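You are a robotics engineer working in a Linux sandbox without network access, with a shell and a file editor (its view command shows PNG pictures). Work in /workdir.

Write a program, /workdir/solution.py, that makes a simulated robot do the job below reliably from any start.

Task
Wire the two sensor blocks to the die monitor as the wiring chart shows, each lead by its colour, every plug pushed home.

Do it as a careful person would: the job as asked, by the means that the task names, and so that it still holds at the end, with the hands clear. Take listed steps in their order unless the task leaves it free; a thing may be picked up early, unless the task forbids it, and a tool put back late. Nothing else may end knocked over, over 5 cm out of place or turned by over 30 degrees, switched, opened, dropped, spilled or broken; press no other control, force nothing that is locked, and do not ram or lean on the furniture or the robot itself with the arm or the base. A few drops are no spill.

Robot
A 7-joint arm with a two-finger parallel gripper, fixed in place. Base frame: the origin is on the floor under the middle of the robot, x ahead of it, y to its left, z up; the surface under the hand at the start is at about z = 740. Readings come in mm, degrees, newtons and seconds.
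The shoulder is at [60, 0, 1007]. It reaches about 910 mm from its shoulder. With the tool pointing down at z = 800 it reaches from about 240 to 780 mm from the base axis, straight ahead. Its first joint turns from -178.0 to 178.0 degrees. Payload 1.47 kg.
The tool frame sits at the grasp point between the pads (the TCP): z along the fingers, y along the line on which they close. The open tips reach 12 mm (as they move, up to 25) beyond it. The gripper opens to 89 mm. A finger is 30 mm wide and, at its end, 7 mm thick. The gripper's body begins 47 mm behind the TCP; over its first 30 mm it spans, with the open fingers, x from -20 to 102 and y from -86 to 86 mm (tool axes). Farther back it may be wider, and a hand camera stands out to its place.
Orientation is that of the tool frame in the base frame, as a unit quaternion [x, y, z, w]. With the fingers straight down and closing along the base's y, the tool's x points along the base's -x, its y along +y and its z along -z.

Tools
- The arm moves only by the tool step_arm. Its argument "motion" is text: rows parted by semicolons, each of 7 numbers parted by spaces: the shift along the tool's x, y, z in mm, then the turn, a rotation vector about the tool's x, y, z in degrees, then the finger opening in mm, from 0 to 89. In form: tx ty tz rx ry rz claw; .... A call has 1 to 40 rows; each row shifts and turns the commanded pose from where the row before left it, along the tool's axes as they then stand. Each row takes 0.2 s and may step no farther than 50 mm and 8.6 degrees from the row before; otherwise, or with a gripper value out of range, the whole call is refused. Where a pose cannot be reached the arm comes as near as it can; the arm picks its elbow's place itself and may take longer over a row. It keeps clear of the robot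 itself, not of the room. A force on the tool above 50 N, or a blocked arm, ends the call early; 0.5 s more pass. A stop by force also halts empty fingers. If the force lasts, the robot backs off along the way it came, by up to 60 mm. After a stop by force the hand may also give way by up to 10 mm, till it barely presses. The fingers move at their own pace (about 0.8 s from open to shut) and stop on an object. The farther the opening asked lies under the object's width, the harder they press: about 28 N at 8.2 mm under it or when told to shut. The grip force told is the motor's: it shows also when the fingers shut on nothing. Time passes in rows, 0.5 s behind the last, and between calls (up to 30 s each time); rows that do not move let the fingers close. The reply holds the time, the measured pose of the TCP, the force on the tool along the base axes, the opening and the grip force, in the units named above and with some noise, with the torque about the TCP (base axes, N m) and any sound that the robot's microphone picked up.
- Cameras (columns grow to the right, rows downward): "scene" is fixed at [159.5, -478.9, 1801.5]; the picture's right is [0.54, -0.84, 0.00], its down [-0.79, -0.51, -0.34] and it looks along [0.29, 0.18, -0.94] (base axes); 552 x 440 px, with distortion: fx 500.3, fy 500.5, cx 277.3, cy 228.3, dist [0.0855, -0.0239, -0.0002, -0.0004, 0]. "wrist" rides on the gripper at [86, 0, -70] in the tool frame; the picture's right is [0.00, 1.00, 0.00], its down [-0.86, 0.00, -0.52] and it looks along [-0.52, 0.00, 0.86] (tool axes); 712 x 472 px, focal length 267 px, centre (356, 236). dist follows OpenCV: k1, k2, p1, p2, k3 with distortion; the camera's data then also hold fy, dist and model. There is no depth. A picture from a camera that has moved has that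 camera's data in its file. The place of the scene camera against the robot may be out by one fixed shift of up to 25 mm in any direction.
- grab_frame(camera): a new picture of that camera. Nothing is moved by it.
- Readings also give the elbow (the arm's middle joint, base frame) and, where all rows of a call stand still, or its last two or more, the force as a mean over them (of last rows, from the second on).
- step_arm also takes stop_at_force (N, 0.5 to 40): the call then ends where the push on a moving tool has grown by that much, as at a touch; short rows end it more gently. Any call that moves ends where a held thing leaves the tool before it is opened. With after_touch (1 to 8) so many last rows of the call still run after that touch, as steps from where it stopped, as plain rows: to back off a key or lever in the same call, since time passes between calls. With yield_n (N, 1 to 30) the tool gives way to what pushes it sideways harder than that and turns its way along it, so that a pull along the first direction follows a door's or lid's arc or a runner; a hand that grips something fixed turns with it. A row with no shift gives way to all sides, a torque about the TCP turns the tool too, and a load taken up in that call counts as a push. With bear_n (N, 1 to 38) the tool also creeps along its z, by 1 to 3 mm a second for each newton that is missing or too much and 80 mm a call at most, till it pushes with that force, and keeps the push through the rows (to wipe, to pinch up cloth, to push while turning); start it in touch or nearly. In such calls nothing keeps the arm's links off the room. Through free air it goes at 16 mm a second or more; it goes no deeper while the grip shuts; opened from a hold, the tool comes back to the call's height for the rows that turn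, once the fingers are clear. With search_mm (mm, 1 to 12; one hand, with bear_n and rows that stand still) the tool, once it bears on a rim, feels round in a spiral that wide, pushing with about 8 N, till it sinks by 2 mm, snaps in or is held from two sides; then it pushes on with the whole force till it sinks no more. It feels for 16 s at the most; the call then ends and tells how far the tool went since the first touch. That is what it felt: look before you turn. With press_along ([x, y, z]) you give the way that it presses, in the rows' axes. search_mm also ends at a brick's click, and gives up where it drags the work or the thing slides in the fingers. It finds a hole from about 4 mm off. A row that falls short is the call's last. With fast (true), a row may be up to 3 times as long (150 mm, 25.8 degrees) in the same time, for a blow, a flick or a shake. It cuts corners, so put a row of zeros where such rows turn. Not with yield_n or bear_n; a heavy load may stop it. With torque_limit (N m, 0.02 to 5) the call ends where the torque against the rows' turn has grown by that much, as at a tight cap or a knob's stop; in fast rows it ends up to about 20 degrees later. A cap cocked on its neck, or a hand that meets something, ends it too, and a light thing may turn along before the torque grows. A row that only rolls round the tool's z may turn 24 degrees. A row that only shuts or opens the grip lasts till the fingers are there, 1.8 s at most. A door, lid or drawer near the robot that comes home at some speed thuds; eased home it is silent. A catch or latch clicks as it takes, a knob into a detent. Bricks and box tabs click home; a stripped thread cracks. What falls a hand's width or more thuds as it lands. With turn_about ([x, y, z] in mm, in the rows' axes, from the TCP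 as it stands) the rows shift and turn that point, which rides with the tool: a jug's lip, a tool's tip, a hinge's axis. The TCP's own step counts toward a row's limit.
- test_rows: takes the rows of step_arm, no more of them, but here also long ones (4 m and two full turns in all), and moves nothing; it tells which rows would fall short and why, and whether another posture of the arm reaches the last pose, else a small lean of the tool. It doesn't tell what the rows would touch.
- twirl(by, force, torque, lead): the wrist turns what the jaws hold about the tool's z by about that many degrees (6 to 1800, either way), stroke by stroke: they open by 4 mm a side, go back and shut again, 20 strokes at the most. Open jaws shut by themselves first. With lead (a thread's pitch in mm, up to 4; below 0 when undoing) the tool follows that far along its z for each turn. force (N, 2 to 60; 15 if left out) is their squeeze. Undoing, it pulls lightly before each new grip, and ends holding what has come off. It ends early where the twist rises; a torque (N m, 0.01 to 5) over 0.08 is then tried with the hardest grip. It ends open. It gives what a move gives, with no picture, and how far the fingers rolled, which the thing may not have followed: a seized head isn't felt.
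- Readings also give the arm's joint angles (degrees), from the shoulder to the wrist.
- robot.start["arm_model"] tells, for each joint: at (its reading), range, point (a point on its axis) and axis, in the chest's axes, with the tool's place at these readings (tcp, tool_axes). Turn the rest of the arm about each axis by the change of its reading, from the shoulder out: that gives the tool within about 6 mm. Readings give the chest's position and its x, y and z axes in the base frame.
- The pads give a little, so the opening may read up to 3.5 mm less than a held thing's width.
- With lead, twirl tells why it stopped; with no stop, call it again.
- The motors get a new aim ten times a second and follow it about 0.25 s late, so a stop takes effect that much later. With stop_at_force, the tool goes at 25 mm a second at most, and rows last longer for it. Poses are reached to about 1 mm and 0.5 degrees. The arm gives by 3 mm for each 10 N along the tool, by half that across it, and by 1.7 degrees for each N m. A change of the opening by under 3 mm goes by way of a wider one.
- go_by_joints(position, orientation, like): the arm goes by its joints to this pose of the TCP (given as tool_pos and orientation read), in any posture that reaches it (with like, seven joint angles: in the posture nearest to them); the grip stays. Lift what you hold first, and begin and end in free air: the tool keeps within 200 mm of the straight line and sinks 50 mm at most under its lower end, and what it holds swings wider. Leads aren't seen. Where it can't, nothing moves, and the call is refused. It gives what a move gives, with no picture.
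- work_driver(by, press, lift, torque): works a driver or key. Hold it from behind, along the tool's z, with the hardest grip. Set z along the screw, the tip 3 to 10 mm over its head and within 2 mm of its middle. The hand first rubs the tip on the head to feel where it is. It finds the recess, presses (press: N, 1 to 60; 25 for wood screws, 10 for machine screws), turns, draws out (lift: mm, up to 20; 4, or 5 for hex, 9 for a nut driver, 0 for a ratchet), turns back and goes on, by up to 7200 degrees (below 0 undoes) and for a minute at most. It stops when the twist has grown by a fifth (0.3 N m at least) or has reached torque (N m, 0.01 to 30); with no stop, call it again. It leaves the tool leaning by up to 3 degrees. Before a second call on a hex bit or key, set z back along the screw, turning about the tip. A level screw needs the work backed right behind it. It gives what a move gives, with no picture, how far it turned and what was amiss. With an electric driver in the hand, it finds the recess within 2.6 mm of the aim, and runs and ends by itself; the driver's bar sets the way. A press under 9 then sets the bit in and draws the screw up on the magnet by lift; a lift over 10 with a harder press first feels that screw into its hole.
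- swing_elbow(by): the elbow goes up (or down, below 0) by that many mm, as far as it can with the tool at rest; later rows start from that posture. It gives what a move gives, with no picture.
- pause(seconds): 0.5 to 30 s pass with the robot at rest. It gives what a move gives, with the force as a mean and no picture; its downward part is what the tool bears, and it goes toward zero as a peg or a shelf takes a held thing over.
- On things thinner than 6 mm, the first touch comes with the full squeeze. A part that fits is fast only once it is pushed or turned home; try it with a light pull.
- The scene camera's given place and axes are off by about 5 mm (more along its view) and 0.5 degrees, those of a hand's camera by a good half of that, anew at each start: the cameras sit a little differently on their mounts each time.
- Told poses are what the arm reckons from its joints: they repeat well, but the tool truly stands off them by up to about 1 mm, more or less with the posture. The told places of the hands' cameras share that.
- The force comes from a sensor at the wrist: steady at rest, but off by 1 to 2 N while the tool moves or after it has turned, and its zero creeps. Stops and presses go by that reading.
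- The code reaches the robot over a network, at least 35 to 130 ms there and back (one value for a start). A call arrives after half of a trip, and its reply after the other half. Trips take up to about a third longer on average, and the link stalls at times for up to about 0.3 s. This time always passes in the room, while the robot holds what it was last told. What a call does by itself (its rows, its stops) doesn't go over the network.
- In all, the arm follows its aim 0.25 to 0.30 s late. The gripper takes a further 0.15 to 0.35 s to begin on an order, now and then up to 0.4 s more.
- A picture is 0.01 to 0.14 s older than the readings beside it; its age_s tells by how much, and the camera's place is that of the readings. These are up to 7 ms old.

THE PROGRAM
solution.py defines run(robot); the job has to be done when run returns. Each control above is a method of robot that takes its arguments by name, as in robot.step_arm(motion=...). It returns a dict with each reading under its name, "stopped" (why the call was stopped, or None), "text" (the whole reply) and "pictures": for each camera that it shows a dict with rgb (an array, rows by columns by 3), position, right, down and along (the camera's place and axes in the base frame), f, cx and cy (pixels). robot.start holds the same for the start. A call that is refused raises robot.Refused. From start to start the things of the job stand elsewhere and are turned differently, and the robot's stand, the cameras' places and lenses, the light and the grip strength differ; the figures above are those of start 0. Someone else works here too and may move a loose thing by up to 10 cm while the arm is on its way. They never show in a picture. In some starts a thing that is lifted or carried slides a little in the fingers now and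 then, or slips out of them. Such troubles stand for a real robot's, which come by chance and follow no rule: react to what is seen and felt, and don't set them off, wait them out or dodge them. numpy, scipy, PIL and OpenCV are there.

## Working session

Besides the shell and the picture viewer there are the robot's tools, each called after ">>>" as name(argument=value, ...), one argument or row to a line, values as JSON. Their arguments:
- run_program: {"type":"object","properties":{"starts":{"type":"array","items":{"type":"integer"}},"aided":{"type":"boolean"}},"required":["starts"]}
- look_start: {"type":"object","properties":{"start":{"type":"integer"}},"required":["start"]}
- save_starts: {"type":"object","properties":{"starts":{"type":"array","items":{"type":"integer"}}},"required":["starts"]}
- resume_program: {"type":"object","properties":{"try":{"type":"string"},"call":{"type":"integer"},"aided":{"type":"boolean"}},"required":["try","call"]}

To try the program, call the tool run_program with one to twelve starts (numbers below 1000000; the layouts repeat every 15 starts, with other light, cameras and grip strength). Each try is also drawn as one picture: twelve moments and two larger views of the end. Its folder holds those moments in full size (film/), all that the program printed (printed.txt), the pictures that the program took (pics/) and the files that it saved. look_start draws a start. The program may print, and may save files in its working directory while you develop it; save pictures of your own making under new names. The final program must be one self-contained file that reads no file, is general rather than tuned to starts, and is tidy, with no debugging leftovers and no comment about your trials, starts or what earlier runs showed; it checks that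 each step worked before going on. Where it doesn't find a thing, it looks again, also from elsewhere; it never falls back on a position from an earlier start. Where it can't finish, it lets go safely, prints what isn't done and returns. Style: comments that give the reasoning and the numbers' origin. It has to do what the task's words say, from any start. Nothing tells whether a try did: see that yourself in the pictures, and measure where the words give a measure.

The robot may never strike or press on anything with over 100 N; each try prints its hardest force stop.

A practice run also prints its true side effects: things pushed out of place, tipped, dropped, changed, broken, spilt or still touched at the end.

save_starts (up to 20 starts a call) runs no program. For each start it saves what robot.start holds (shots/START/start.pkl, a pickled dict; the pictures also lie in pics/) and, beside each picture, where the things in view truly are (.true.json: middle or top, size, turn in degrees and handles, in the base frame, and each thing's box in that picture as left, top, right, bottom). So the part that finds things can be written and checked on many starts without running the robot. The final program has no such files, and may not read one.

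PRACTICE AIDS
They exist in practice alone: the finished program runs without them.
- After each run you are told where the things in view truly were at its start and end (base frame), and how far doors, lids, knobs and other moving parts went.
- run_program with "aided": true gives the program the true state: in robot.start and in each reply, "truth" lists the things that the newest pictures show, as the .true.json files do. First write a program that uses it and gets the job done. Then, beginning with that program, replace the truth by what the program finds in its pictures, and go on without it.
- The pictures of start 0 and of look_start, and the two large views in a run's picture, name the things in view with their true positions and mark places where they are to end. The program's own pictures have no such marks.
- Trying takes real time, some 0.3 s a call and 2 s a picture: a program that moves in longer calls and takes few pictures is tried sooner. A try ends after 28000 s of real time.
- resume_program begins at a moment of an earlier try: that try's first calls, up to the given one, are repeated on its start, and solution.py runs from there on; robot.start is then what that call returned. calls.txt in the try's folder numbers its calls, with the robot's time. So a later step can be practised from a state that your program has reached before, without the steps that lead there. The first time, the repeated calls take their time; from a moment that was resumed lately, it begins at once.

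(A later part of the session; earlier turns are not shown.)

```bash
cd /workdir && cat src/55_held.py src/60_grasp.py
```

```text
# ================================================================ the plug in the fingers
# A hold is (x, y, z, pitch): the middle of the plug's body in the tool frame, and how
# far its nose dips along the fingers.
def in_tool(hold, places):
    """Tool coordinates of places (forward, sideways, up) on a held plug."""
    x, y, z, pitch = np.moveaxis(np.asarray(hold, float)[..., None], -2, 0)
    cos, sin = np.cos(np.radians(pitch)), np.sin(np.radians(pitch))
    u, v, w = np.reshape(places, (-1, 3)).T
    return np.stack([x + cos * u + sin * w, y + v, z + sin * u - cos * w], -1)


def measure_hold(view, tcp, axes, colour, guess):
    """How the plug sits in the fingers, or None if it is not seen there.  The outline
    of its nose gives the line of sight to the tip and, by its width, the distance; the
    body's front edge gives the pitch.  The guess counts while the picture agrees with it."""
    sides = patch(np.linspace(31, 35, 5), (NOSE_R,))
    tip = patch((TIP,), (0.3, 1.0), 2.7) * [1, 1, -1]             # the far rim of its flat end
    front = patch((BODY,), (0.7, 2.2, 4.0), PLUG_R)
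    places = np.concatenate([sides, tip, front])
    outward = np.concatenate([np.sign(sides) * [0, 1, 0], np.tile([1, 0, 0], (len(tip) + len(front), 1))])
    on_nose = np.arange(len(places)) < len(sides) + len(tip)

    def pixels(hold, points):
        return view.project(tcp + in_tool(hold, points) @ axes.T)

    rgb = cv2.GaussianBlur(view.rgb.astype(np.float32), (0, 0), 0.8)
    col, row = pixels(guess, tip)[0].astype(int)
    near = rgb[max(row - 40, 0):row + 10, col - 50:col + 50].reshape(-1, 3)
    ratio = rgb / np.maximum(np.median(near, 0), 1.0)             # the table around the nose is grey
    dark = -ratio.mean(2)
    body = -dark if colour == "white" else 1.5 * np.ptp(ratio, axis=2) / (ratio.max(2) + 0.15)
    normals = pixels(guess, places + 0.1 * outward) - pixels(guess, places)
    normals /= np.linalg.norm(normals, axis=1, keepdims=True)

    def contrast(px, span):
        """The fall from inside to outside of each edge, were it at these pixels."""
        inside, outside = (np.where(on_nose, *(ndimage.map_coordinates(image, at.T[::-1], order=1).T
                                               for image in (dark, body)))
                           for at in (px - span * normals, px + span * normals))
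        return inside - outside

    # First a coarse search, as the plug may have slid or turned between the pads.
    slides = np.array(list(itertools.product(np.arange(-18, 18, 0.6), np.arange(-2.4, 2.5, 0.6),
                                             (-8, -4, 0, 4, 8, 12), range(-30, 31, 10))))
    holds = guess + slides
    holds[:, :3] += in_tool(guess, [TIP, 0, 0])[0] - in_tool(holds, [TIP, 0, 0])[:, 0] + slides[:, :3]
    scores = np.clip(contrast(pixels(holds, places), 1.5), -0.3, 0.3).mean(1)
    hold = holds[np.argmax(scores - 0.0005 * np.abs(slides) @ [1, 1, 1, 0.3])]
    steps = np.arange(-3, 3.01, 0.25)
    for _ in range(2):
        px = pixels(hold, places)
        fall = contrast(px + steps[:, None, None] * normals, 0.75)
        weight = np.clip(fall - 0.6 * fall.max(0), 0, None) + 1e-9
        found = px + (steps @ weight / weight.sum(0))[:, None] * normals
        trust = ramp(fall.max(0), 0.02, 0.1)

        def misses(hold):
            return ((pixels(hold, places) - found) * normals).sum(1)

        def residuals(hold):
            return np.r_[misses(hold) * trust / 0.35, (hold - guess) / PRIOR]

        hold = min((optimize.least_squares(residuals, start, loss="cauchy") for start in (hold, guess)),
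                   key=lambda fit: fit.cost).x
    DEBUG[:] = misses(hold), trust
    seen = (trust > 0.5) & (np.abs(misses(hold)) < 1.0)
    return hold if seen[on_nose].mean() > 0.7 else None


PRIOR = np.array([2.5, 1.5, 1.2, 3.0]); DEBUG = []
# ================================================================ planning a grasp
Grasp = namedtuple("Grasp", "cost pose opening firm")     # firm: good for pushing the plug home


def hand_points(opening):
    """Points on the fingers and on the underside of the gripper's body, in the tool frame."""
    heights = np.r_[0:72:4.0, 17, 43, 50, 57]
    outer = opening / 2 + np.interp(heights, *np.transpose(FINGER_SHAPE))
    points = [(x, side * y, FINGER_TIP - h)
              for h, out in zip(heights, outer) for y in (opening / 2, (opening / 2 + out) / 2, out)
              for x in (-FINGER_HALF, 0, FINGER_HALF) for side in (-1, 1)]
    # The task's figures: the body begins 47 mm behind the TCP and spans x from -20 to
    # 102, and y to 42 mm beyond the pads.
    points += [(x, y, -47) for x in np.linspace(-20, 102, 8)
               for y in np.linspace(-1, 1, 7) * (opening / 2 + 42)]
    return np.array(points, float)


def rod_distance(points, start, end):
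    along = np.clip((points - start) @ (end - start) / np.sum((end - start) ** 2), 0, 1)
    return np.linalg.norm(points - start - along[..., None] * (end - start), axis=-1)


def box_distance(points):
    corners = [box_corners(box) for box in BOXES]
    gaps = [np.maximum(c.min(0) - points, points - c.max(0)) for c in corners]
    return np.min([np.linalg.norm(np.maximum(g, 0), axis=-1) + np.minimum(g.max(-1), 0) for g in gaps], 0)


def clearance(points, seated):
    """The least distance of these points from the boxes and from the plugs in their sockets."""
    rods = [rod_distance(points, socket_point(name), socket_point(name) + [BOOT_END - COLLAR, 0, 0]) - 8
            for name in seated]
    return np.min([box_distance(points), *rods])


def clutter(scan, plug, others, along=0.0):
    """How much of other leads lies where the fingers would come down around this plug."""
    forward, left = direction(plug.heading), direction(plug.heading + 90)
    spots = patch(along + np.arange(-16, 17, 2.0), np.arange(1, 21, 2.0))
    points = plug.point + spots[:, :1] * forward + spots[:, 1:2] * left
    beside = np.abs(spots[:, 1]) > 10
    points[:, 2] = np.where(beside, 2 * CABLE_R, 2 * PLUG_R)
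    share = sum(scan.read(colour, points) * (beside if colour in (plug.colour, "white") else 1)
                for colour in COLOURS)
    # Fingers can shut above a cable, but not above another plug: that counts more.
    points[:, 2] = PLUG_R
    for other in others:
        ends = other.point + np.outer((BOOT_END + 6, TIP - 5), direction(other.heading))
        share += 3 * (rod_distance(points, *ends) < PLUG_R)
    return share.mean()


def plan_grasp(arm, scan, plug, others, seated, failed=()):
    """The best way to take a plug (or cable) that lies on the table, or None.  Straight
    down on its middle is best; the hand leans sideways to clear a box, forward to reach
    farther, and moves along the plug to miss other leads and grasps that `failed`."""
    bearing = arm.bearing(plug.point)
    heading = bearing + np.clip(wrap(plug.heading - bearing), -165, 165)     # joint 7 ends at 175
    mess = {along: clutter(scan, plug, others, along) for along in (0, -5, 4, -10, 12, 20, -18)}
    options = []
    for along, tilt, roll, opening in itertools.product(mess, (0, 10, 20, 30), range(-28, 29, 4), (24, 20)):
        # Farther forward the fingers would meet the box; leaning more they hold by their very tips.
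        firm = -10 <= along <= 4 and abs(roll) <= 12 and tilt <= 20
        cost = (30 * mess[along] + abs(along) / 10 + tilt / 10 + (roll / 10) ** 2 + (24 - opening) / 6
                + (0 if firm else 2))
        options.append((cost, along + 0.25 * tilt, tilt, roll, opening, firm))
    hands = {opening: hand_points(opening) for opening in (24, 20)}
    best = None
    for cost, along, tilt, roll, opening, firm in sorted(options):
        if best and cost > best.cost:
            break
        axes = attitude(heading, tilt, roll)
        hand = hands[opening] @ axes.T
        # Down along the tool until the lowest corner of a finger is just over the table;
        # leaning costs depth, so the tips then go right down to it.
        aim = plug.point + along * direction(plug.heading)
        floor = max(2.0 - abs(roll) / 6, 0.0)
        tcp = aim + axes[:, 2] * (floor - aim[2] - hand[:, 2].min()) / axes[2, 2]
        pose = np.array([*tcp, heading, tilt, roll])
        if not arm.reaches(pose):
            continue
        room = clearance(tcp + hand, seated)
        cost += max(5.0 - room, 0) / 2 + sum(4 * max(1 - np.linalg.norm(tcp - p) / 15, 0) for p in failed)
        if room > 0.5 and (not best or cost < best.cost):
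            best = Grasp(cost, pose, opening, firm)
    return best


def plan_set_down(arm, scan, plug, others, seated):
    """A clear place near by where a plug can be taken straight from above."""
    options = []
    for shift in itertools.product(np.arange(-80, 81, 10.0), np.arange(-80, 81, 10.0), [0.0]):
        moved = plug._replace(point=plug.point + shift)
        x, y, _ = moved.point
        far = np.linalg.norm(shift)
        cost = (30 * clutter(scan, moved, others, 10) + abs(far - 45) / 20
                + max(abs(y) - abs(plug.point[1]), 0) / 15       # outward would stretch the lead
                + max(x + 65, -210 - x, 0) / 3                   # between the boxes and the table's edge
                + 5 * (x > -95 and any(abs(y - SOCKET_Y[name]) < 55 for name in seated))
                + 5 * (not arm.reaches(np.array([x, y, 27, plug.heading, 0, 0]), 30)))
        options.append((cost, shift))
    return np.array(min(options)[1])


def backed_off(pose, distance):
    """The pose drawn back along the tool's own axis."""
    return pose - [*(distance * attitude(*pose[3:])[:, 2]), 0, 0, 0]
```

```bash
cd /workdir && cat src/70_job.py dev_log.py dv.py
```

```text
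# ================================================================ the job
class Job:
    def __init__(self, robot):
        self.robot, self.arm = robot, Arm(robot)
        self.wiring, self.grey, self.seated = None, None, set()
        self.failed, self.setbacks = [], dict.fromkeys(SOCKET_Y, 0)

    def find_boxes(self):
        arm = self.arm
        score, x, y, _ = spot_row(View(self.robot.start["pictures"]["scene"], Frame()))
        guess = np.degrees(np.arctan2(y - arm.shoulder[1], x - arm.shoulder[0]))
        for azimuth in (guess, 0, 50, -50, 100, -100):
            arm.frame = Frame((*arm.shoulder[:2], TABLE_Z), azimuth)
            arm.swing_to([400, 0, 270, 0, 45, 0])
            picture = arm.look().picture
            score, x, y, heading = spot_row(View(picture, Frame()))
            frame, _, (rings,) = fit_row([picture], Frame((x, y, TABLE_Z), heading), arm.mount, 10, 0.01)
            if rings >= 6:
                arm.frame = frame
                return picture
        raise Trouble("the monitor and the sensor blocks were not found")

    def survey(self):
        arm = self.arm
        pictures = [self.find_boxes()]
        for pose in ([-60, 0, 230, 0, 75, 0], [-30, 100, 240, 10, 70, 0], [-30, -100, 240, -10, 70, 0]):
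            arm.swing_to(pose)
            pictures.append(arm.look().picture)
            self.wiring = read_chart(pictures[-1]["rgb"])
            if self.wiring:
                break
        else:
            raise Trouble("the wiring chart could not be read")
        for side in (1, -1):
            arm.swing_to([-130, 150 * side, 180, -60 * side, 0, 0])
            for pose in ([-110, 150 * side, 125, -65 * side, 0, 0], [-75, 120 * side, 120, -120 * side, 0, 0]):
                arm.move(pose, rest=1)
                pictures.append(arm.look().picture)
            arm.shift([-30, 0, 60])
        for slack, freedom in ((10, 0.3), (4, 1.0)):
            arm.frame, arm.mount, rings = fit_row(pictures, arm.frame, arm.mount, slack, freedom)
        note("frame", arm.frame.origin, arm.frame.heading, arm.mount, rings)

    def scan(self):
        view = self.arm.look()
        if self.grey is None:
            self.grey = table_grey(view)
        return Scan(view, self.grey, [box_corners(box, 1.0) for box in BOXES]
                    + [seated_corners(name) for name in self.seated])

    def overview(self, side):
        self.arm.swing_to([-205, 200 * side, 280, 0, 25, 0])
        return self.scan()

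    def mate(self, name):
        return next(n for n in self.wiring if n != name and self.wiring[n] == self.wiring[name])

    def choose(self, scan, names):
        options, plugs = [], scan.plugs()
        for name in names:
            for plug in plugs:
                if plug.colour != self.wiring[name] or plug.point[0] > 0 and abs(plug.point[1]) < 280:
                    continue
                if self.mate(name) not in self.seated and (abs(plug.point[1]) < 200) != name.isdigit():
                    continue
                grasp = plan_grasp(self.arm, scan, plug, [p for p in plugs if p is not plug], self.seated, self.failed)
                note("option", name, plug.point[:2], plug.heading, plug.score, grasp and (grasp.cost, grasp.pose[4:], grasp.firm))
                if grasp:
                    if not name.isdigit():
                        rank = 20 + abs(SOCKET_Y[name]) / 20 + grasp.cost
                    elif plug.point[0] > -95:
                        rank = -10 + grasp.cost / 10
                    else:
                        rank = 5 - abs(SOCKET_Y[name]) / 40 + grasp.cost
                    options.append((rank + 3 * self.setbacks[name] + 10 * max(0.7 - plug.score, 0), name, plug, grasp))
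        if not options:
            raise Trouble("no plug within reach")
        return min(options, key=lambda o: o[0])[1:]

    def hover(self, grasp):
        arm = self.arm
        hover = backed_off(grasp.pose, 90)
        arm.swing_to(hover + [*(-30 * direction(arm.bearing(hover))[:2]), 55, 0, 0, 0])
        arm.claw = grasp.opening
        arm.move(hover, rest=1)

    def descend(self, grasp):
        arm = self.arm
        arm.claw = grasp.opening
        arm.move(backed_off(grasp.pose, 75), backed_off(grasp.pose, 50))
        stop = arm.move(backed_off(grasp.pose, 8), step=5, stop_at_force=5)
        stop = stop or arm.move(grasp.pose, step=2, stop_at_force=4)
        note("down", bool(stop), arm.pose - grasp.pose, arm.reply["force"])

    def pick(self, plug, grasp):
        arm = self.arm
        self.hover(grasp)
        scan = self.scan()
        plugs = scan.plugs()
        near = [p for p in plugs if p.colour == plug.colour and np.linalg.norm(p.point - plug.point) < 30]
        if not near:
            raise Trouble("the plug is no longer there")
        plug = near[0]
        grasp = plan_grasp(arm, scan, plug, [p for p in plugs if p is not plug], self.seated, self.failed)
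        note("close", plug, grasp)
        if not grasp:
            raise Trouble("no room for the fingers")
        self.descend(grasp)
        width = arm.grip(0)
        if 17.5 <= width < 21:
            arm.grip(grasp.opening)
            arm.move(backed_off(grasp.pose, 3), step=2)
            note("cable in the grip", width)
            width = arm.grip(0)
        note("width", width, arm.reply["force"], arm.reply["gripper_force"])
        arm.look()
        if not 12 < width < 17.5:
            self.failed.append(grasp.pose[:3])
            raise Trouble(f"the fingers closed to {width} mm")
        tip = arm.axes.T @ (plug.point + TIP * direction(plug.heading) - arm.position)
        tip[1] = 0
        return grasp, tip

    def set_down(self, shift):
        arm = self.arm
        start = arm.pose
        goal = start + [*shift, 0, 0, 0]
        goal[5] = 0
        stop = arm.move(backed_off(start, 15), goal + [0, 0, 15, 0, 0, 0], goal, step=5, stop_at_force=6)
        note("set down", shift, bool(stop), arm.reply["opening"])

    def carry(self, name, tip, tilt):
        arm = self.arm
        lifted = backed_off(arm.pose, 62)
        clear = lifted.copy()
        clear[0] = min(clear[0], -70)
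        offset = attitude(0, tilt) @ tip
        front = np.array([*(socket_point(name) - offset), 0, tilt, 0])
        arm.move(lifted, clear, front + [-35, 0, 30, 0, 0, 0], step=30, rest=1)
        arm.look()
        note("held", arm.reply["opening"], arm.reply["force"], tip)
        if arm.reply["opening"] < 12:
            raise Trouble("the plug slipped out")
        return front

    def insert(self, front):
        arm = self.arm
        arm.move(front + [-35, 0, 0, 0, 0, 0], step=10)
        arm.look()
        arm.move(front + [-5, 0, 0, 0, 0, 0], step=5, stop_at_force=10)
        stop = arm.move(front + [20, 0, 0, 0, 0, 0], step=2, stop_at_force=20)
        note("pushed", bool(stop), arm.pose - front, arm.frame.axes.T @ arm.reply["force"], arm.reply.get("heard"), arm.reply["opening"])
        if arm.pose[0] - front[0] < 7:
            arm.shift([-40, 0, 0], step=5)
            arm.look()
            arm.move(arm.pose + [-30, 0, 25, 0, 0, 0], arm.pose + [-70, 0, 25, 0, 0, 0])
            arm.shift([0, 0, -56], step=5, stop_at_force=4)
            raise Trouble("did not go in")

    def let_go(self):
        arm = self.arm
        arm.grip(24)
        up = backed_off(arm.pose, 60)
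        arm.move(up, step=20)
        arm.claw = WIDE_OPEN
        arm.move([min(up[0], -60), up[1], 170, *up[3:]])

    def inspect(self, side, names):
        self.arm.swing_to([-112, 135 * side, 170, 0, 12, 0])
        self.arm.shift([0, 0, -60], rest=1)
        scan = Scan(self.arm.look(), self.grey)
        self.arm.shift([0, 0, 60])
        note("gaps", [(name, scan.gap(name, self.wiring[name])) for name in names])

    def run(self):
        self.survey()
        for side, names in ((1, "123ABC"), (-1, "456DEF")):
            for attempt in range(11):
                left = [n for n in names if n not in self.seated]
                if not left:
                    break
                scan = self.overview(side)
                try:
                    name, plug, grasp = self.choose(scan, left)
                except Trouble as trouble:
                    print("TROUBLE", len(_LOG), left, trouble)
                    break
                note("== plug", name, plug.colour)
                try:
                    grasp, tip = self.pick(plug, grasp)
                    if grasp.firm:
                        self.insert(self.carry(name, tip, self.arm.pose[4]))
                        self.seated.add(name)
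                    else:
                        others = [p for p in scan.plugs() if np.linalg.norm(p.point - plug.point) > 1]
                        self.set_down(plan_set_down(self.arm, scan, plug, others, self.seated))
                except (Trouble, self.robot.Refused) as trouble:
                    self.setbacks[name] += 1
                    print("TROUBLE", len(_LOG), name, trouble)
                self.let_go()
            self.inspect(side, names)
        self.arm.swing_to([-205, 0, 280, 0, 25, 0])
        self.arm.look()
        print("seated", sorted(self.seated))


def run(robot):
    Job(robot).run()


# ---------------------------------------------------------------- DEV ONLY
import pickle as _pk, time as _time
_LOG=[]; _NOTES=[]
def _fmt(a):
    if isinstance(a,np.ndarray): return '['+' '.join(_fmt(x) for x in a)+']'
    if isinstance(a,(tuple,list)): return '('+' '.join(_fmt(x) for x in a)+')'
    if isinstance(a,(float,np.floating)): return f'{a:.2f}' if abs(a)<10 else f'{a:.1f}'
    return str(a)
def note(*a):
    _NOTES.append(f'{len(_LOG):3d} '+' '.join(_fmt(x) for x in a))
class _Spy:
    def __init__(s,r): s._r=r; s.start=r.start; s.Refused=r.Refused
    def __getattr__(s,n):
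        f=getattr(s._r,n)
        def g(**k):
            try: r=f(**k)
            except s.Refused as e:
                _LOG.append((n,k,{'refused':str(e)})); note('REFUSED',n,e); raise
            _LOG.append((n,k,{a:b for a,b in r.items() if a!='pictures'}))
            extra={a:b for a,b in r.items() if a not in ('stopped','text','time','tool_pos','orientation','force','moment','opening','gripper_force','joint angles','elbow','chest position','chest axes','pictures','truth') and 'mean' not in a and 'joints allow' not in a and 'stopped in' not in a and a!='heard'}
            if n=='go_by_joints': note('joints',r['joint angles'])
            if extra and n!='grab_frame': note('extra',extra)
            return r
        return g
_Job=Job; _J=[]
class Job(_Job):
    def __init__(s,r): _Job.__init__(s,r); _J.append(s)
_run=run
def run(robot):
    import traceback
    try: _run(_Spy(robot))
    except Exception: print(traceback.format_exc()[-900:])
    finally:
        a=_J[0].arm
        open('notes.txt','w').write('\n'.join(_NOTES)+'\n')
        _pk.dump(dict(log=_LOG,frame=(a.frame.origin,a.frame.heading),mount=a.mount,grey=_J[0].grey),open('log.pkl','wb'))
import pickle,glob,sys
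from core import *
import util
from PIL import Image
class Run:
    def __init__(s,name):
        s.dir=f'/workdir/runs/{name}'; d=pickle.load(open(s.dir+'/log.pkl','rb'))
        s.log=d['log']; s.frame=Frame(*d['frame']); s.mount=d['mount']; s.grey=d['grey']
        files=[f for f in sorted(glob.glob(s.dir+'/pics/*.png'),key=lambda f:int(f.split('/')[-1].split('_')[0])) if not f.split('/')[-1].startswith('000')]
        calls=[i+1 for i,l in enumerate(s.log) if l[0]=='grab_frame']
        s.files=dict(zip(calls,files))
    def pic(s,c):
        c=min(k for k in s.files if k>=c); return util.loadpic(s.files[c])
    def view(s,c): return View(s.pic(c),s.frame,s.mount)
    def reply(s,c):
        return next(l[2] for l in s.log[:c][::-1] if 'tool_pos' in l[2])
    def tool(s,c):
        r=s.reply(c); return s.frame.from_base(r['tool_pos']), s.frame.axes.T@Rotation.from_quat(r['orientation']).as_matrix()
    def plugs(s,c):
        out=[]
        for o in s.log[c-1][2].get('truth') or []:
            if o['name'].endswith('plug'):
                h=o['yaw']+90-s.frame.heading; out.append((o['name'].split()[0],s.frame.from_base(o['centre']),wrap(h),o['tilt']))
        return out
def crop(rgb,box=(296,205,416,375),k=4):
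    im=Image.fromarray(rgb).crop(box); return np.array(im.resize((im.width*k,im.height*k),Image.BICUBIC))
def label(im,t):
    im=np.ascontiguousarray(im).copy(); cv2.putText(im,str(t),(4,16),0,0.55,(255,255,0),1); return im
if __name__=='__main__':
    r=Run(sys.argv[1]); mode=sys.argv[2]; cs=[int(a) for a in sys.argv[3:]]
    if mode=='c': util.sheet([label(crop(r.pic(c)['rgb'],k=3),c) for c in cs],'v/s.png',cols=min(5,len(cs)))
    else: util.sheet([label(r.pic(c)['rgb'],c) for c in cs],'v/s.png',cols=min(2,len(cs)))
```

```bash
cd /workdir && cat t_held.py t_held3.py slides.py t_plugs.py st1.py util.py; ls runs; cat runs/008_start5/notes.txt | grep -v joints | cut -c1-200 | head -120
```

```text
from slides import *
import re
def cases(names):
    for n in names:
        r=Run(n); notes=open(r.dir+'/notes.txt').read().split('\n')
        for l in notes:
            m=re.match(r'\s*(\d+) == plug (\S+) (\S+)',l)
            if m: col=m.group(3)
            m=re.match(r'\s*(\d+) close \(\S+ \[(\S+) (\S+) \S+\] (\S+)',l)
            if m: P=np.array([float(m.group(2)),float(m.group(3)),7.5]); h=float(m.group(4))
            m=re.match(r'\s*(\d+) width (\S+)',l)
            if m:
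                c0=int(m.group(1)); p,R=r.tool(c0); x=R.T@(P-p); d=R.T@direction(h)
                guess=np.array([x[0],0,x[2],np.degrees(np.arctan2(d[2],d[0]))])
            m=re.match(r'\s*(\d+) held',l)
            if m:
                for c in (int(m.group(1)),int(m.group(1))+2):
                    if c in r.files:
                        p,R=r.tool(c); q=[q for q in r.plugs(c) if q[0]==col and np.linalg.norm(q[1]-p)<45]
                        yield n,r,c,col,guess,p,R,(R.T@(q[0][1]-p) if q else None)
RUNS=['007_start0','007_start3']+[f'008_start{k}' for k in (5,6,7,8,10,11)]
if __name__=='__main__':
  np.set_printoptions(precision=2,suppress=True,linewidth=170)
  res={}; 
  for n,r,c,col,g,p,R,tr in cases(RUNS):
    v=r.view(c)
    h0,e0,t0=measure_hold(v,p,R,r.grey,col,g,(1.5,2,0.01,0.01))
    h,e,t=measure_hold(v,p,R,r.grey,col,h0,(20,20,20,40))
    tip=lambda h:in_tool(h,[TIP,0,0])[0]
    res.setdefault(n,[]).append((col,c,h0-g,e0,t0,h-g,tip(h)-tip(g),None if tr is None else tr-in_tool(g,[11,0,0])[0]))
  for n,a in res.items():
    print(n,'x,y shift',np.mean([x[2][:2] for x in a],0),'truth-geom',np.mean([x[7] for x in a if x[7] is not None],0))
    e=np.array([x[3] for x in a]); grp=lambda e:np.stack([e[...,:8].mean(-1),e[...,8:12].mean(-1),e[...,12:18].mean(-1),e[...,18:].mean(-1)],-1)
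    print('   edge res',np.median(grp(e),0),grp(e).std(0),'trust',grp(np.array([x[4] for x in a])).mean(0))
    d=np.array([np.r_[x[5][3],x[6]] for x in a]); print('   free: pitch,tip',np.median(d,0),d.std(0),np.abs(d).max(0))
  pickle.dump(res,open('v/held.pkl','wb'))
from t_held import *
import core,time
np.set_printoptions(precision=2,suppress=True,linewidth=170)
res={}
tip=lambda h:in_tool(h,[TIP,0,0])[0]
grp=lambda e:np.stack([e[...,:10].mean(-1),e[...,10:14].mean(-1),e[...,14:].mean(-1)],-1)
rng=np.random.default_rng(0)
for n,r,c,col,g,p,R,tr in cases(RUNS):
    v=r.view(c)
    core.PRIOR[:]=(5,2,0.01,0.01); h0=measure_hold(v,p,R,col,g); e0=core.DEBUG[0]
    core.PRIOR[:]=(2.5,1.5,1.2,3); t=time.time(); h=measure_hold(v,p,R,col,g); t=time.time()-t
    g2=g+rng.normal(size=4)*[4,0,3,8]; h2=measure_hold(v,p,R,col,g2)
    if h is None or h2 is None: print('None',n,c,col,h,h2,g2-g); continue
    res.setdefault(n,[]).append((grp(e0),np.r_[h[3]-g[3],tip(h)-tip(g)],np.r_[h2[3]-g[3],tip(h2)-tip(g)]))
for n,a in res.items():
    a0,a1,a2=(np.array(x) for x in zip(*a))
    print(n,'edges',np.median(a0,0),a0.std(0),'\n    normal',np.median(a1,0),a1.std(0),'\n    slid',np.median(a2,0),a2.std(0),np.abs(a2).max(0))
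print(t)
from dv import *
def inhand(r):
    out=[]
    for c in r.files:
        rep=r.reply(c)
        if rep['gripper_force']>10:
            p,R=r.tool(c); q=[q for q in r.plugs(c) if np.linalg.norm(q[1]-p)<55]
            q.sort(key=lambda q:np.linalg.norm(q[1]-p-20*R[:,2]))
            out.append((c,q[0][0] if q else None,(R.T@(q[0][1]-p)) if q else None,q[0][3] if q else None,rep['opening']))
    return out
if __name__=='__main__':
  for n in sys.argv[1:]:
    r=Run(n); last=None; print('---',n)
    for c,col,x,t,o in inhand(r):
        if x is None: last=None; continue
        if last and c-last[0]<=4 and (np.abs(x-last[2]).max()>1.4 or abs(t-last[3])>1): print(last[0],c,col,last[2].round(1),last[3],'->',x.round(1),t,o)
        last=(c,col,x,t)
import pickle,time
from core import *
import util
def draw(view,plugs,s=2):
    im=cv2.resize(view.rgb,None,fx=s,fy=s,interpolation=cv2.INTER_CUBIC)
    for p in plugs:
        a,b=(view.project(np.array([p.point-15*direction(p.heading),p.point+37*direction(p.heading)]))+0.5)*s
        cv2.line(im,tuple(a.astype(int)),tuple(b.astype(int)),(255,0,255),1); cv2.circle(im,tuple(b.astype(int)),3,(0,255,255),1)
        cv2.putText(im,f"{p.colour[0]}{p.score:.2f}",tuple((a+[0,-14]).astype(int)),0,0.5,(255,255,255))
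    return im
def truth_plugs(truth,frame):
    out=[]
    for o in truth or []:
        if o['name'].endswith('plug'):
            h=o['yaw']+90-frame.heading; out.append((o['name'].split()[0],frame.from_base(o['centre'])-11*direction(h),wrap(h),o['tilt']))
    return out
if __name__=='__main__':
  ims=[]
  for k in (0,1,2,3,4,9):
    d=pickle.load(open(f'runs/006_start{k}/survey.pkl','rb'))
    fr=Frame(*d['frame'])
    for pic,truth in d['over']:
        v=View(pic,fr,d['mount']); t=time.time(); g=table_grey(v); sc=Scan(v,g)
        ps=[p for c in COLOURS for p in sc.plugs(c)]
        tp=truth_plugs(truth,fr); s=[]
        for p in ps:
            m=[q for q in tp if q[0]==p.colour and np.linalg.norm(q[1]-p.point)<20]
            s.append(f"{p.colour[0]}{p.score:.2f}"+(f"({np.linalg.norm((m[0][1]-p.point)[:2]):.0f},{wrap(m[0][2]-p.heading):.0f})" if m else f"[{p.point[0]:.0f},{p.point[1]:.0f}]"))
        print(k,g,round(time.time()-t,1),' '.join(s)); ims.append(draw(v,ps)[:620])
  util.sheet(ims[:6],'v/s.png',cols=2,s=0.7)
from util import *
from core import *
rows=pickle.load(open('rows.pkl','rb'))
for k in range(15):
    c=[rows[j] for j in (k,k+15,k+30) if j in rows]; c=max(c)
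    f=Frame((c[1],c[2],740),0 if k==0 else 45)
    things=[]
    for j in (k,k+15):
      for cam in ('scene','wrist'):
        t=json.load(open(f'shots/{j}/pics/000_{cam}.true.json'))
        t=t if isinstance(t,list) else t.get('things',t)
        for o in t:
            if not any(o['name']==q['name'] and np.linalg.norm(np.subtract(o.get('centre',[0,0,0]),q.get('centre',[0,0,0])))<8 for q in things): things.append(o)
    sh=f.from_base((60,0,1007))
    print('L',k,'shoulder',np.round(sh[:2]),{o['name'] for o in things if 'plug' not in o['name'] and 'lead' not in o['name']})
    out=[]
    for o in things:
        if o['name'].endswith('plug'):
            h=o['yaw']+90-f.heading; p=f.from_base(o['centre'])-11*direction(h)
            out.append(f"{o['name'][0]}({p[0]:.0f},{p[1]:.0f},h{wrap(h):.0f},r{np.linalg.norm((p-sh)[:2]):.0f})")
    print('   ',' '.join(sorted(out)))
import numpy as np, cv2, pickle, json
from PIL import Image
def load(i):
    return pickle.load(open(f'/workdir/shots/{i}/start.pkl','rb'))
def camR(p): return np.array([p['right'],p['down'],p['along']],float).T
def rays(p,uv):
    uv=np.asarray(uv,float).reshape(-1,2)
    K=np.array([[p['f'],0,p['cx']],[0,p.get('fy',p['f']),p['cy']],[0,0,1]])
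    n=cv2.undistortPoints(uv.reshape(-1,1,2),K,np.array(p.get('dist',[0]*5),float)).reshape(-1,2)
    d=np.c_[n,np.ones(len(n))]@camR(p).T
    return d/np.linalg.norm(d,axis=1)[:,None]
def onz(p,uv,z):
    d=rays(p,uv); o=np.array(p['position']); return o+d*((z-o[2])/d[:,2])[:,None]
def proj(p,X):
    X=np.asarray(X,float).reshape(-1,3); c=(X-p['position'])@camR(p)
    n=c[:,:2]/c[:,2:]
    if 'dist' in p:
        k1,k2,p1,p2,k3=p['dist']; r2=(n**2).sum(1); x,y=n.T
        s=1+k1*r2+k2*r2**2+k3*r2**3
        n=np.c_[x*s+2*p1*x*y+p2*(r2+2*x*x),y*s+p1*(r2+2*y*y)+2*p2*x*y]
    return n*[p['f'],p.get('fy',p['f'])]+[p['cx'],p['cy']]
def tri(ps,uvs):
    A=np.zeros((3,3));b=np.zeros(3)
    for p,uv in zip(ps,uvs):
        d=rays(p,uv)[0];M=np.eye(3)-np.outer(d,d);A+=M;b+=M@p['position']
    return np.linalg.solve(A,b)
def loadpic(path):
    p=json.load(open(path.replace('.png','.json'))); p['rgb']=np.array(Image.open(path).convert('RGB'))
    for k in ('position','right','down','along'): p[k]=np.array(p[k])
    return p
def zoom(src,box,s,out):
    im=Image.open(src) if isinstance(src,str) else Image.fromarray(src)
    im=im.crop(box); im.resize((im.width*s,im.height*s),Image.BICUBIC).save(out)
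def sheet(paths,out,cols=2,s=1):
    ims=[Image.open(p).convert('RGB') if isinstance(p,str) else Image.fromarray(p) for p in paths]
    ims=[i.resize((int(i.width*s),int(i.height*s)),Image.BICUBIC) for i in ims]
    w=max(i.width for i in ims);h=max(i.height for i in ims)
    im=Image.new('RGB',(w*cols,h*((len(ims)+cols-1)//cols)))
    for k,i in enumerate(ims): im.paste(i,(w*(k%cols),h*(k//cols)))
    im.save(out)
def rect(p,o,ex,ey,w,h,s):
    g=np.stack(np.meshgrid(np.arange(int(w*s))/s,np.arange(int(h*s))/s),-1).reshape(-1,2)
    X=np.array(o,float)+g[:,:1]*np.array(ex)+g[:,1:]*np.array(ey)
    uv=proj(p,X).reshape(int(h*s),int(w*s),2).astype(np.float32)
    return cv2.remap(p['rgb'],uv[...,0],uv[...,1],cv2.INTER_CUBIC)
from scipy.spatial.transform import Rotation as Rot
def calib(p,x):
    R=camR(p);q=dict(p);R2=R@Rot.from_rotvec(x[3:6],degrees=True).as_matrix()
    q['position']=p['position']+R@np.array(x[:3]);q['right'],q['down'],q['along']=R2.T; return q
C0=[-0.76,-1.59,4.6,-0.06,0.07,0.11]
def grid(im,s,x0,y0,step=10,sx=1,sy=1):
    im=im.copy()
    for k in range(-100,100):
        x=int(round((k*step-x0)*sx*s)); y=int(round((k*step-y0)*sy*s))
        if 0<=x<im.shape[1]:
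            cv2.line(im,(x,0),(x,8),(255,255,0)); 
            if k%2==0: cv2.putText(im,str(k*step),(x-8,20),0,.35,(255,255,0))
        if 0<=y<im.shape[0]:
            cv2.line(im,(0,y),(8,y),(255,255,0)); cv2.putText(im,str(k*step),(10,y+4),0,.35,(255,255,0))
    return im
002_start0
003_start0
004_start0
006_start0
006_start1
006_start2
006_start3
006_start4
006_start9
007_start0
007_start3
008_start10
008_start11
008_start5
008_start6
008_start7
008_start8
 16 frame [504.3 434.6 741.0] 45.1 [0.14 -0.36 -3.39 0.25 0.11 -0.04] (12 9 4 7 4 7)
 18 option 1 [-204.7 71.3] -94.9 0.95 (0.00 [0.00 0.00] True)
 18 option 2 [-157.0 79.7] -97.5 0.94 (0.00 [0.00 0.00] True)
 18 option 3 [-90.5 65.4] -94.4 0.95 (0.00 [0.00 0.00] True)
 18 option A [-175.1 404.8] 84.9 0.91 (0.00 [0.00 0.00] True)
 18 option B [-62.3 398.8] 85.5 0.93 (0.00 [0.00 0.00] True)
 18 option C [-112.0 411.4] 82.4 0.93 (0.00 [0.00 0.00] True)
 18 == plug 3 blue
 21 close (blue [-90.4 65.0 7.50] -95.2 0.96) (0.00 [-90.4 65.0 27.0 -95.2 0.00 0.00] 24 True)
 24 down False [-0.42 -0.00 0.45 -0.15 -0.30 0.11] (0.30 0.20 0.10)
 25 width 13.9 (-0.20 0.10 0.00) 25.3
 28 held 13.9 (-0.30 0.20 -0.20) [37.0 0.00 19.9]
 32 pushed True [12.5 -0.79 0.20 -0.04 -0.48 0.18] [-0.64 -0.21 -0.50] snap 13.9
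 37 option 1 [-204.7 71.2] -95.1 0.95 (0.00 [0.00 0.00] True)
 37 option 2 [-156.8 79.5] -97.7 0.94 (0.00 [0.00 0.00] True)
 37 option A [-175.1 404.9] 84.6 0.91 (0.00 [0.00 0.00] True)
 37 option B [-100.7 293.0] 71.8 0.94 (0.00 [0.00 0.00] True)
 37 option C [-112.0 411.4] 82.5 0.93 (0.00 [0.00 0.00] True)
 37 == plug 1 yellow
 40 close (yellow [-205.2 70.6 7.50] -95.2 0.97) (0.00 [-205.2 70.6 27.0 -95.2 0.00 0.00] 24 True)
 43 down False [-0.09 -0.09 0.25 0.11 -0.10 -0.05] (0.20 -0.40 0.20)
 44 width 13.9 (0.20 -0.30 0.20) 25.1
 47 held 13.9 (-0.20 -0.20 -0.50) [36.9 0.00 19.5]
 51 pushed True [12.8 -0.61 0.00 -0.29 -0.26 0.02] [-0.92 -0.07 0.10] snap 13.9
 56 option 2 [-156.6 79.7] -97.8 0.94 (0.00 [0.00 0.00] True)
 56 option A [-179.8 361.1] 95.6 0.91 (0.00 [0.00 0.00] True)
 56 option B [-100.3 293.2] 72.7 0.93 (0.00 [0.00 0.00] True)
 56 option C [-111.8 411.5] 82.3 0.92 (0.00 [0.00 0.00] True)
 56 == plug 2 red
 59 close (red [-157.1 78.8 7.50] -97.4 0.96) (0.00 [-157.1 78.8 27.0 -97.4 0.00 0.00] 24 True)
 62 down False [-0.21 0.16 0.05 0.34 0.15 -0.05] (-0.10 -0.20 -0.60)
 63 width 13.9 (-0.30 -0.20 -0.50) 24.9
 66 held 13.9 (0.20 0.10 -1.00) [37.1 0.00 19.7]
 70 pushed True [13.2 -0.70 0.20 -0.29 -0.43 0.24] [-0.92 -0.07 -0.80] snap 13.9
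 75 option A [-179.9 361.3] 96.4 0.92 (0.00 [0.00 0.00] True)
 75 option B [-103.3 288.2] 73.7 0.95 (0.00 [0.00 0.00] True)
 75 option C [-135.5 331.4] 82.3 0.94 (0.00 [0.00 0.00] True)
 75 == plug C red
 78 close (red [-135.3 331.8 7.50] 82.5 0.97) (0.00 [-135.3 331.8 27.0 82.5 0.00 0.00] 24 True)
 81 down False [0.23 0.18 0.55 -0.22 0.10 0.05] (0.00 0.50 0.20)
 82 width 14.8 (0.10 0.50 0.30) 24.7
 85 held 14.8 (0.10 0.90 0.70) [36.9 0.00 20.0]
 89 pushed False [14.9 -0.61 0.30 -0.03 -0.81 -0.20] [-17.7 -3.94 7.30] snap 14.8
 94 option A [-191.0 318.3] 82.6 0.93 (0.00 [0.00 0.00] True)
 94 option B [-103.3 287.7] 73.8 0.95 (0.00 [0.00 0.00] True)
 94 == plug B blue
 97 close (blue [-103.1 288.3 7.50] 73.4 0.97) (0.00 [-103.1 288.3 27.0 73.4 0.00 0.00] 24 True)
100 down False [0.18 -0.53 -1.15 -0.28 0.10 0.06] (0.60 0.10 -0.20)
101 width 14.8 (0.50 -0.20 0.20) 25.0
104 held 14.8 (0.20 0.10 0.30) [37.4 0.00 18.5]
108 pushed False [13.9 -0.51 0.30 -0.14 -0.29 -0.17] [-15.5 -4.30 7.30] snap 14.5
113 option A [-190.9 317.9] 82.6 0.90 (0.00 [0.00 0.00] True)
113 == plug A yellow
116 close (yellow [-191.3 319.1 7.50] 82.7 0.97) (0.00 [-191.3 319.1 27.0 82.7 0.00 0.00] 24 True)
119 down False [-0.18 0.13 -0.65 0.28 0.10 -0.21] (-0.40 -0.50 0.30)
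120 width 14.5 (-0.30 -0.40 0.40) 24.9
123 held 14.8 (0.00 -0.10 1.00) [36.9 0.00 18.9]
127 pushed False [14.3 -0.28 0.50 -0.40 -0.49 -0.34] [-15.8 -5.00 7.10] snap 14.8
134 gaps ((1 -0.26) (2 -0.08) (3 0.30) (A -0.34) (B 0.35) (C -0.47))
136 option 4 [-172.7 -146.7] 106.8 0.89 (0.00 [0.00 0.00] True)
136 option 5 [-49.6 10.1] 88.4 0.81 (3.97 [0.00 -4.00] False)
136 option 6 [-62.8 -98.2] 100.9 0.90 (0.00 [0.00 0.00] True)
136 option D [-76.2 -468.1] -73.0 0.91 (0.64 [0.00 8.00] True)
136 option E [-5.16 -427.8] -79.0 0.93 (1.64 [10.0 8.00] True)
136 option F [-57.3 -324.7] -91.6 0.93 (2.10 [0.00 0.00] True)
136 == plug 6 green
139 close (green [-62.3 -97.6 7.50] 101.0 0.97) (0.00 [-62.3 -97.6 27.0 101.0 0.00 0.00] 24 True)
142 down False [0.02 0.01 0.15 -0.06 -0.22 -0.07] (-0.20 -0.10 0.40)
143 width 14.8 (0.00 -0.20 0.30) 24.7
146 held 14.8 (0.10 0.30 0.80) [37.0 0.00 19.6]
150 pushed False [14.2 -0.65 0.60 -0.04 -1.01 0.02] [-14.6 -0.27 7.00] snap 14.8
155 option 4 [-172.6 -146.7] 106.9 0.87 (0.00 [0.00 0.00] True)
155 option 5 [-49.4 10.3] 88.2 0.83 (3.96 [0.00 -4.00] False)
155 option D [-76.2 -468.0] -73.2 0.89 (0.64 [0.00 8.00] True)
155 option E [-22.1 -354.6] -61.4 0.93 (0.00 [0.00 0.00] True)
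155 option F [-57.3 -324.7] -89.6 0.87 (3.07 [0.00 0.00] True)
155 == plug 5 orange
163 option 4 [-172.8 -146.6] 107.0 0.82 (0.00 [0.00 0.00] True)
163 option 5 [-49.5 10.4] 88.9 0.84 (4.05 [0.00 -4.00] False)
163 option D [-75.9 -467.8] -73.4 0.80 (0.64 [0.00 8.00] True)
163 option E [-22.1 -354.4] -61.5 0.94 (0.00 [0.00 0.00] True)
163 option F [-57.4 -324.9] -89.0 0.85 (3.24 [0.00 0.00] True)
163 == plug 5 orange
171 option 4 [-172.7 -146.8] 106.9 0.85 (0.00 [0.00 0.00] True)
171 option 5 [-49.3 10.4] 88.2 0.85 (4.01 [0.00 -4.00] False)
171 option D [-76.1 -468.0] -73.6 0.84 (0.64 [0.00 8.00] True)
171 option E [-22.1 -354.6] -61.6 0.94 (0.00 [0.00 0.00] True)
171 option F [-57.4 -324.9] -89.8 0.85 (2.85 [0.00 0.00] True)
171 == plug 5 orange
179 option 4 [-173.0 -146.8] 106.7 0.81 (0.00 [0.00 0.00] True)
179 option 5 [-49.4 10.5] 88.2 0.84 (4.04 [0.00 -4.00] False)
179 option D [-75.8 -467.9] -73.0 0.78 (0.64 [0.00 8.00] True)
179 option E [-22.1 -354.7] -61.3 0.94 (0.00 [0.00 0.00] True)
179 option F [-57.9 -325.4] -88.8 0.88 (2.76 [0.00 0.00] True)
179 == plug 5 orange
187 option 4 [-173.2 -146.7] 107.2 0.78 (0.00 [0.00 0.00] True)
187 option 5 [-49.9 10.6] 88.2 0.84 (4.11 [0.00 -4.00] False)
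187 option D [-76.0 -467.5] -72.7 0.77 (0.64 [0.00 8.00] True)
187 option E [-22.2 -354.3] -61.5 0.94 (0.00 [0.00 0.00] True)
187 option F [-57.9 -325.0] -88.6 0.88 (2.72 [0.00 0.00] True)
187 == plug 5 orange
195 option 4 [-172.6 -146.5] 106.9 0.86 (0.00 [0.00 0.00] True)
195 option 5 [-49.6 10.3] 88.3 0.82 (3.97 [0.00 -4.00] False)
195 option D [-76.0 -468.0] -73.1 0.86 (0.64 [0.00 8.00] True)
195 option E [-22.0 -354.5] -61.4 0.93 (0.00 [0.00 0.00] True)
195 option F [-57.2 -324.6] -89.8 0.86 (3.21 [0.00 0.00] True)
195 == plug 4 white
198 close (white [-172.9 -147.0 7.50] 106.8 0.81) (0.00 [-172.9 -147.0 27.0 106.8 0.00 0.00] 24 True)
201 down False [0.20 0.15 0.15 -0.03 -0.14 0.08] (0.20 0.20 0.00)
202 width 13.9 (0.10 0.10 -0.10) 24.2
205 held 13.9 (0.40 0.60 1.10) [37.0 0.00 19.6]
209 pushed False [13.4 -0.89 -0.10 -0.04 -0.84 0.03] [-16.8 -0.12 6.60] snap 13.9
214 option 5 [-49.6 10.3] 88.4 0.79 None
214 option D [-142.0 -286.7] -83.3 0.81 (0.00 [0.00 0.00] True)
214 option E [-22.3 -354.5] -61.3 0.93 (0.00 [0.00 0.00] True)
214 option F [-57.8 -324.9] -89.4 0.85 (2.88 [0.00 0.00] True)
214 == plug D white
222 option 5 [-49.7 10.4] 88.1 0.79 None
222 option D [-141.9 -286.5] -83.4 0.77 (0.00 [0.00 0.00] True)
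222 option E [-22.1 -354.3] -61.5 0.94 (0.00 [0.00 0.00] True)
```

View /workdir/start0/pics/000_scene.png

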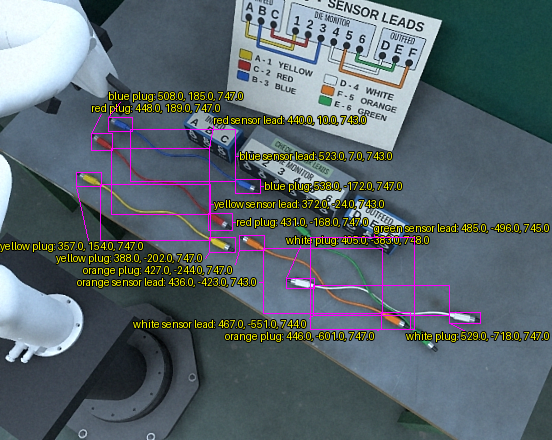

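```bash
cd /workdir && python st1.py; python dv.py 008_start5 f 18 21 28 134
```

```text
L 0 shoulder [-500.  240.] set()
    b(-23,79,h-85,r503) b(-51,414,h95,r482) o(-115,-350,h-87,r705) o(-132,-15,h93,r447) r(-113,418,h87,r426) r(-128,83,h-93,r403) w(-151,-153,h109,r526) w(-35,-468,h-70,r847) y(-173,49,h-85,r379) y(-202,383,h95,r331)
L 1 shoulder [-566.  107.] set()
    b(-92,77,h-110,r474) b(22,392,h68,r653) o(-117,-408,h-90,r684) o(-120,-73,h90,r481) r(-20,135,h-88,r546) r(-39,470,h93,r639) w(-210,35,h89,r363) w(-218,-301,h-91,r536) y(-170,69,h-86,r397) y(-196,403,h94,r474)
L 2 shoulder [-642.   54.] set()
    b(-70,94,h-103,r574) b(5,421,h77,r744) o(-178,-72,h80,r481) o(-237,-404,h-100,r611) r(-56,-42,h-87,r593) r(-76,293,h93,r615) w(-106,-470,h-89,r749) w(-117,-134,h92,r558) y(-186,56,h-86,r456) y(-208,391,h94,r550)
L 3 shoulder [-512.  195.] set()
    b(-34,75,h-84,r492) b(-67,408,h96,r493) o(-14,-433,h-89,r801) o(-17,-98,h91,r575) r(-141,368,h87,r410) r(-157,33,h-93,r390) w(-163,-130,h87,r477) w(-183,-465,h-93,r738) y(-217,19,h-90,r344) y(-218,355,h90,r334)
L 4 shoulder [-566.  -51.] set()
    b(-28,-3,h-93,r540) b(-8,333,h87,r677) o(-211,-4,h89,r358) o(-214,-340,h-91,r455) r(-106,55,h-83,r472) r(-149,388,h97,r605) w(-181,-421,h-85,r534) w(-212,-87,h95,r356) y(-135,465,h88,r672) y(-148,130,h-92,r455)
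L 5 shoulder [-631.   -8.] set()
    b(-71,383,h85,r683) b(-99,48,h-95,r535) o(-57,-6,h89,r573) o(-65,-341,h-91,r656) r(-121,396,h82,r651) r(-165,63,h-98,r471) w(-181,-163,h107,r475) w(-85,-484,h-73,r724) y(-184,389,h85,r598) y(-213,54,h-95,r422)
L 6 shoulder [-608.   -3.] set()
    b(-127,45,h-98,r483) b(-80,377,h82,r651) o(-135,-65,h79,r477) o(-205,-393,h-102,r561) r(-19,60,h-89,r592) r(-23,396,h91,r708) w(-111,-474,h-77,r685) w(-190,-146,h103,r442) y(-167,135,h-103,r462) y(-89,462,h77,r697)
L 7 shoulder [-625.   48.] set()
    b(-113,27,h-102,r513) b(-45,356,h78,r656) o(-137,-106,h88,r512) o(-147,-443,h-92,r686) r(-131,368,h84,r588) r(-215,40,h-101,r410) w(-193,-384,h-84,r611) w(-227,-51,h96,r411) y(-162,75,h-91,r463) y(-205,394,h84,r544)
L 8 shoulder [-580.    8.] set()
    b(-49,411,h87,r666) b(-86,79,h-99,r499) o(-167,-59,h81,r418) o(-221,-390,h-99,r536) r(-118,396,h98,r603) r(-43,75,h-85,r541) w(-158,-129,h88,r444) w(-170,-465,h-92,r626) y(-183,40,h-85,r398) y(-210,374,h95,r520)
L 9 shoulder [-645.   96.] set()
    b(-117,374,h88,r597) b(-130,39,h-92,r518) o(-145,-77,h102,r528) o(-41,-397,h-70,r780) r(-48,114,h-88,r597) r(-58,450,h92,r686) w(-215,-436,h-89,r684) w(-224,-101,h91,r465) y(-217,366,h85,r506) y(-247,32,h-95,r403)
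L 10 shoulder [-594.  153.] set()
    b(-88,37,h-110,r519) b(27,353,h70,r653) o(-235,34,h88,r378) o(-249,-302,h-92,r571) r(-139,41,h-86,r469) r(-162,377,h94,r487) w(-186,-371,h-84,r664) w(-221,-38,h96,r419) y(-191,71,h-81,r412) y(-244,402,h99,r429)
L 11 shoulder [-571.   51.] set()
    b(-91,34,h-89,r481) b(-97,369,h91,r571) o(-131,-401,h-92,r631) o(-39,-91,h77,r551) r(-135,39,h-88,r437) r(-146,374,h92,r534) w(-207,-394,h-90,r575) w(-208,-59,h90,r380) y(-188,369,h85,r498) y(-216,34,h-95,r356)
L 12 shoulder [-622.    6.] set()
    b(-99,107,h-108,r533) b(7,426,h72,r757) o(-132,-296,h-105,r575) o(-45,29,h75,r577) r(-152,65,h-83,r474) r(-213,386,h88,r558) w(-209,-383,h-90,r568) w(-209,-47,h90,r417) y(-157,384,h81,r600) y(-193,50,h-91,r432)
L 13 shoulder [-625.   54.] set()
    b(-43,384,h82,r669) b(-88,53,h-97,r537) o(-228,37,h90,r398) o(-229,-299,h-90,r530) r(-126,55,h-88,r499) r(-140,391,h92,r591) w(-213,-397,h-89,r611) w(-215,-61,h91,r425) y(-35,251,h99,r622) y(-40,-84,h-101,r601)
L 14 shoulder [-645.  113.] set()
    b(-17,406,h81,r693) b(-70,74,h-99,r577) o(-143,-412,h-83,r727) o(-185,-79,h97,r498) r(-144,62,h-90,r503) r(-146,398,h90,r575) w(-204,-372,h-85,r655) w(-232,-37,h95,r440) y(-190,430,h86,r554) y(-214,96,h-94,r431)
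```

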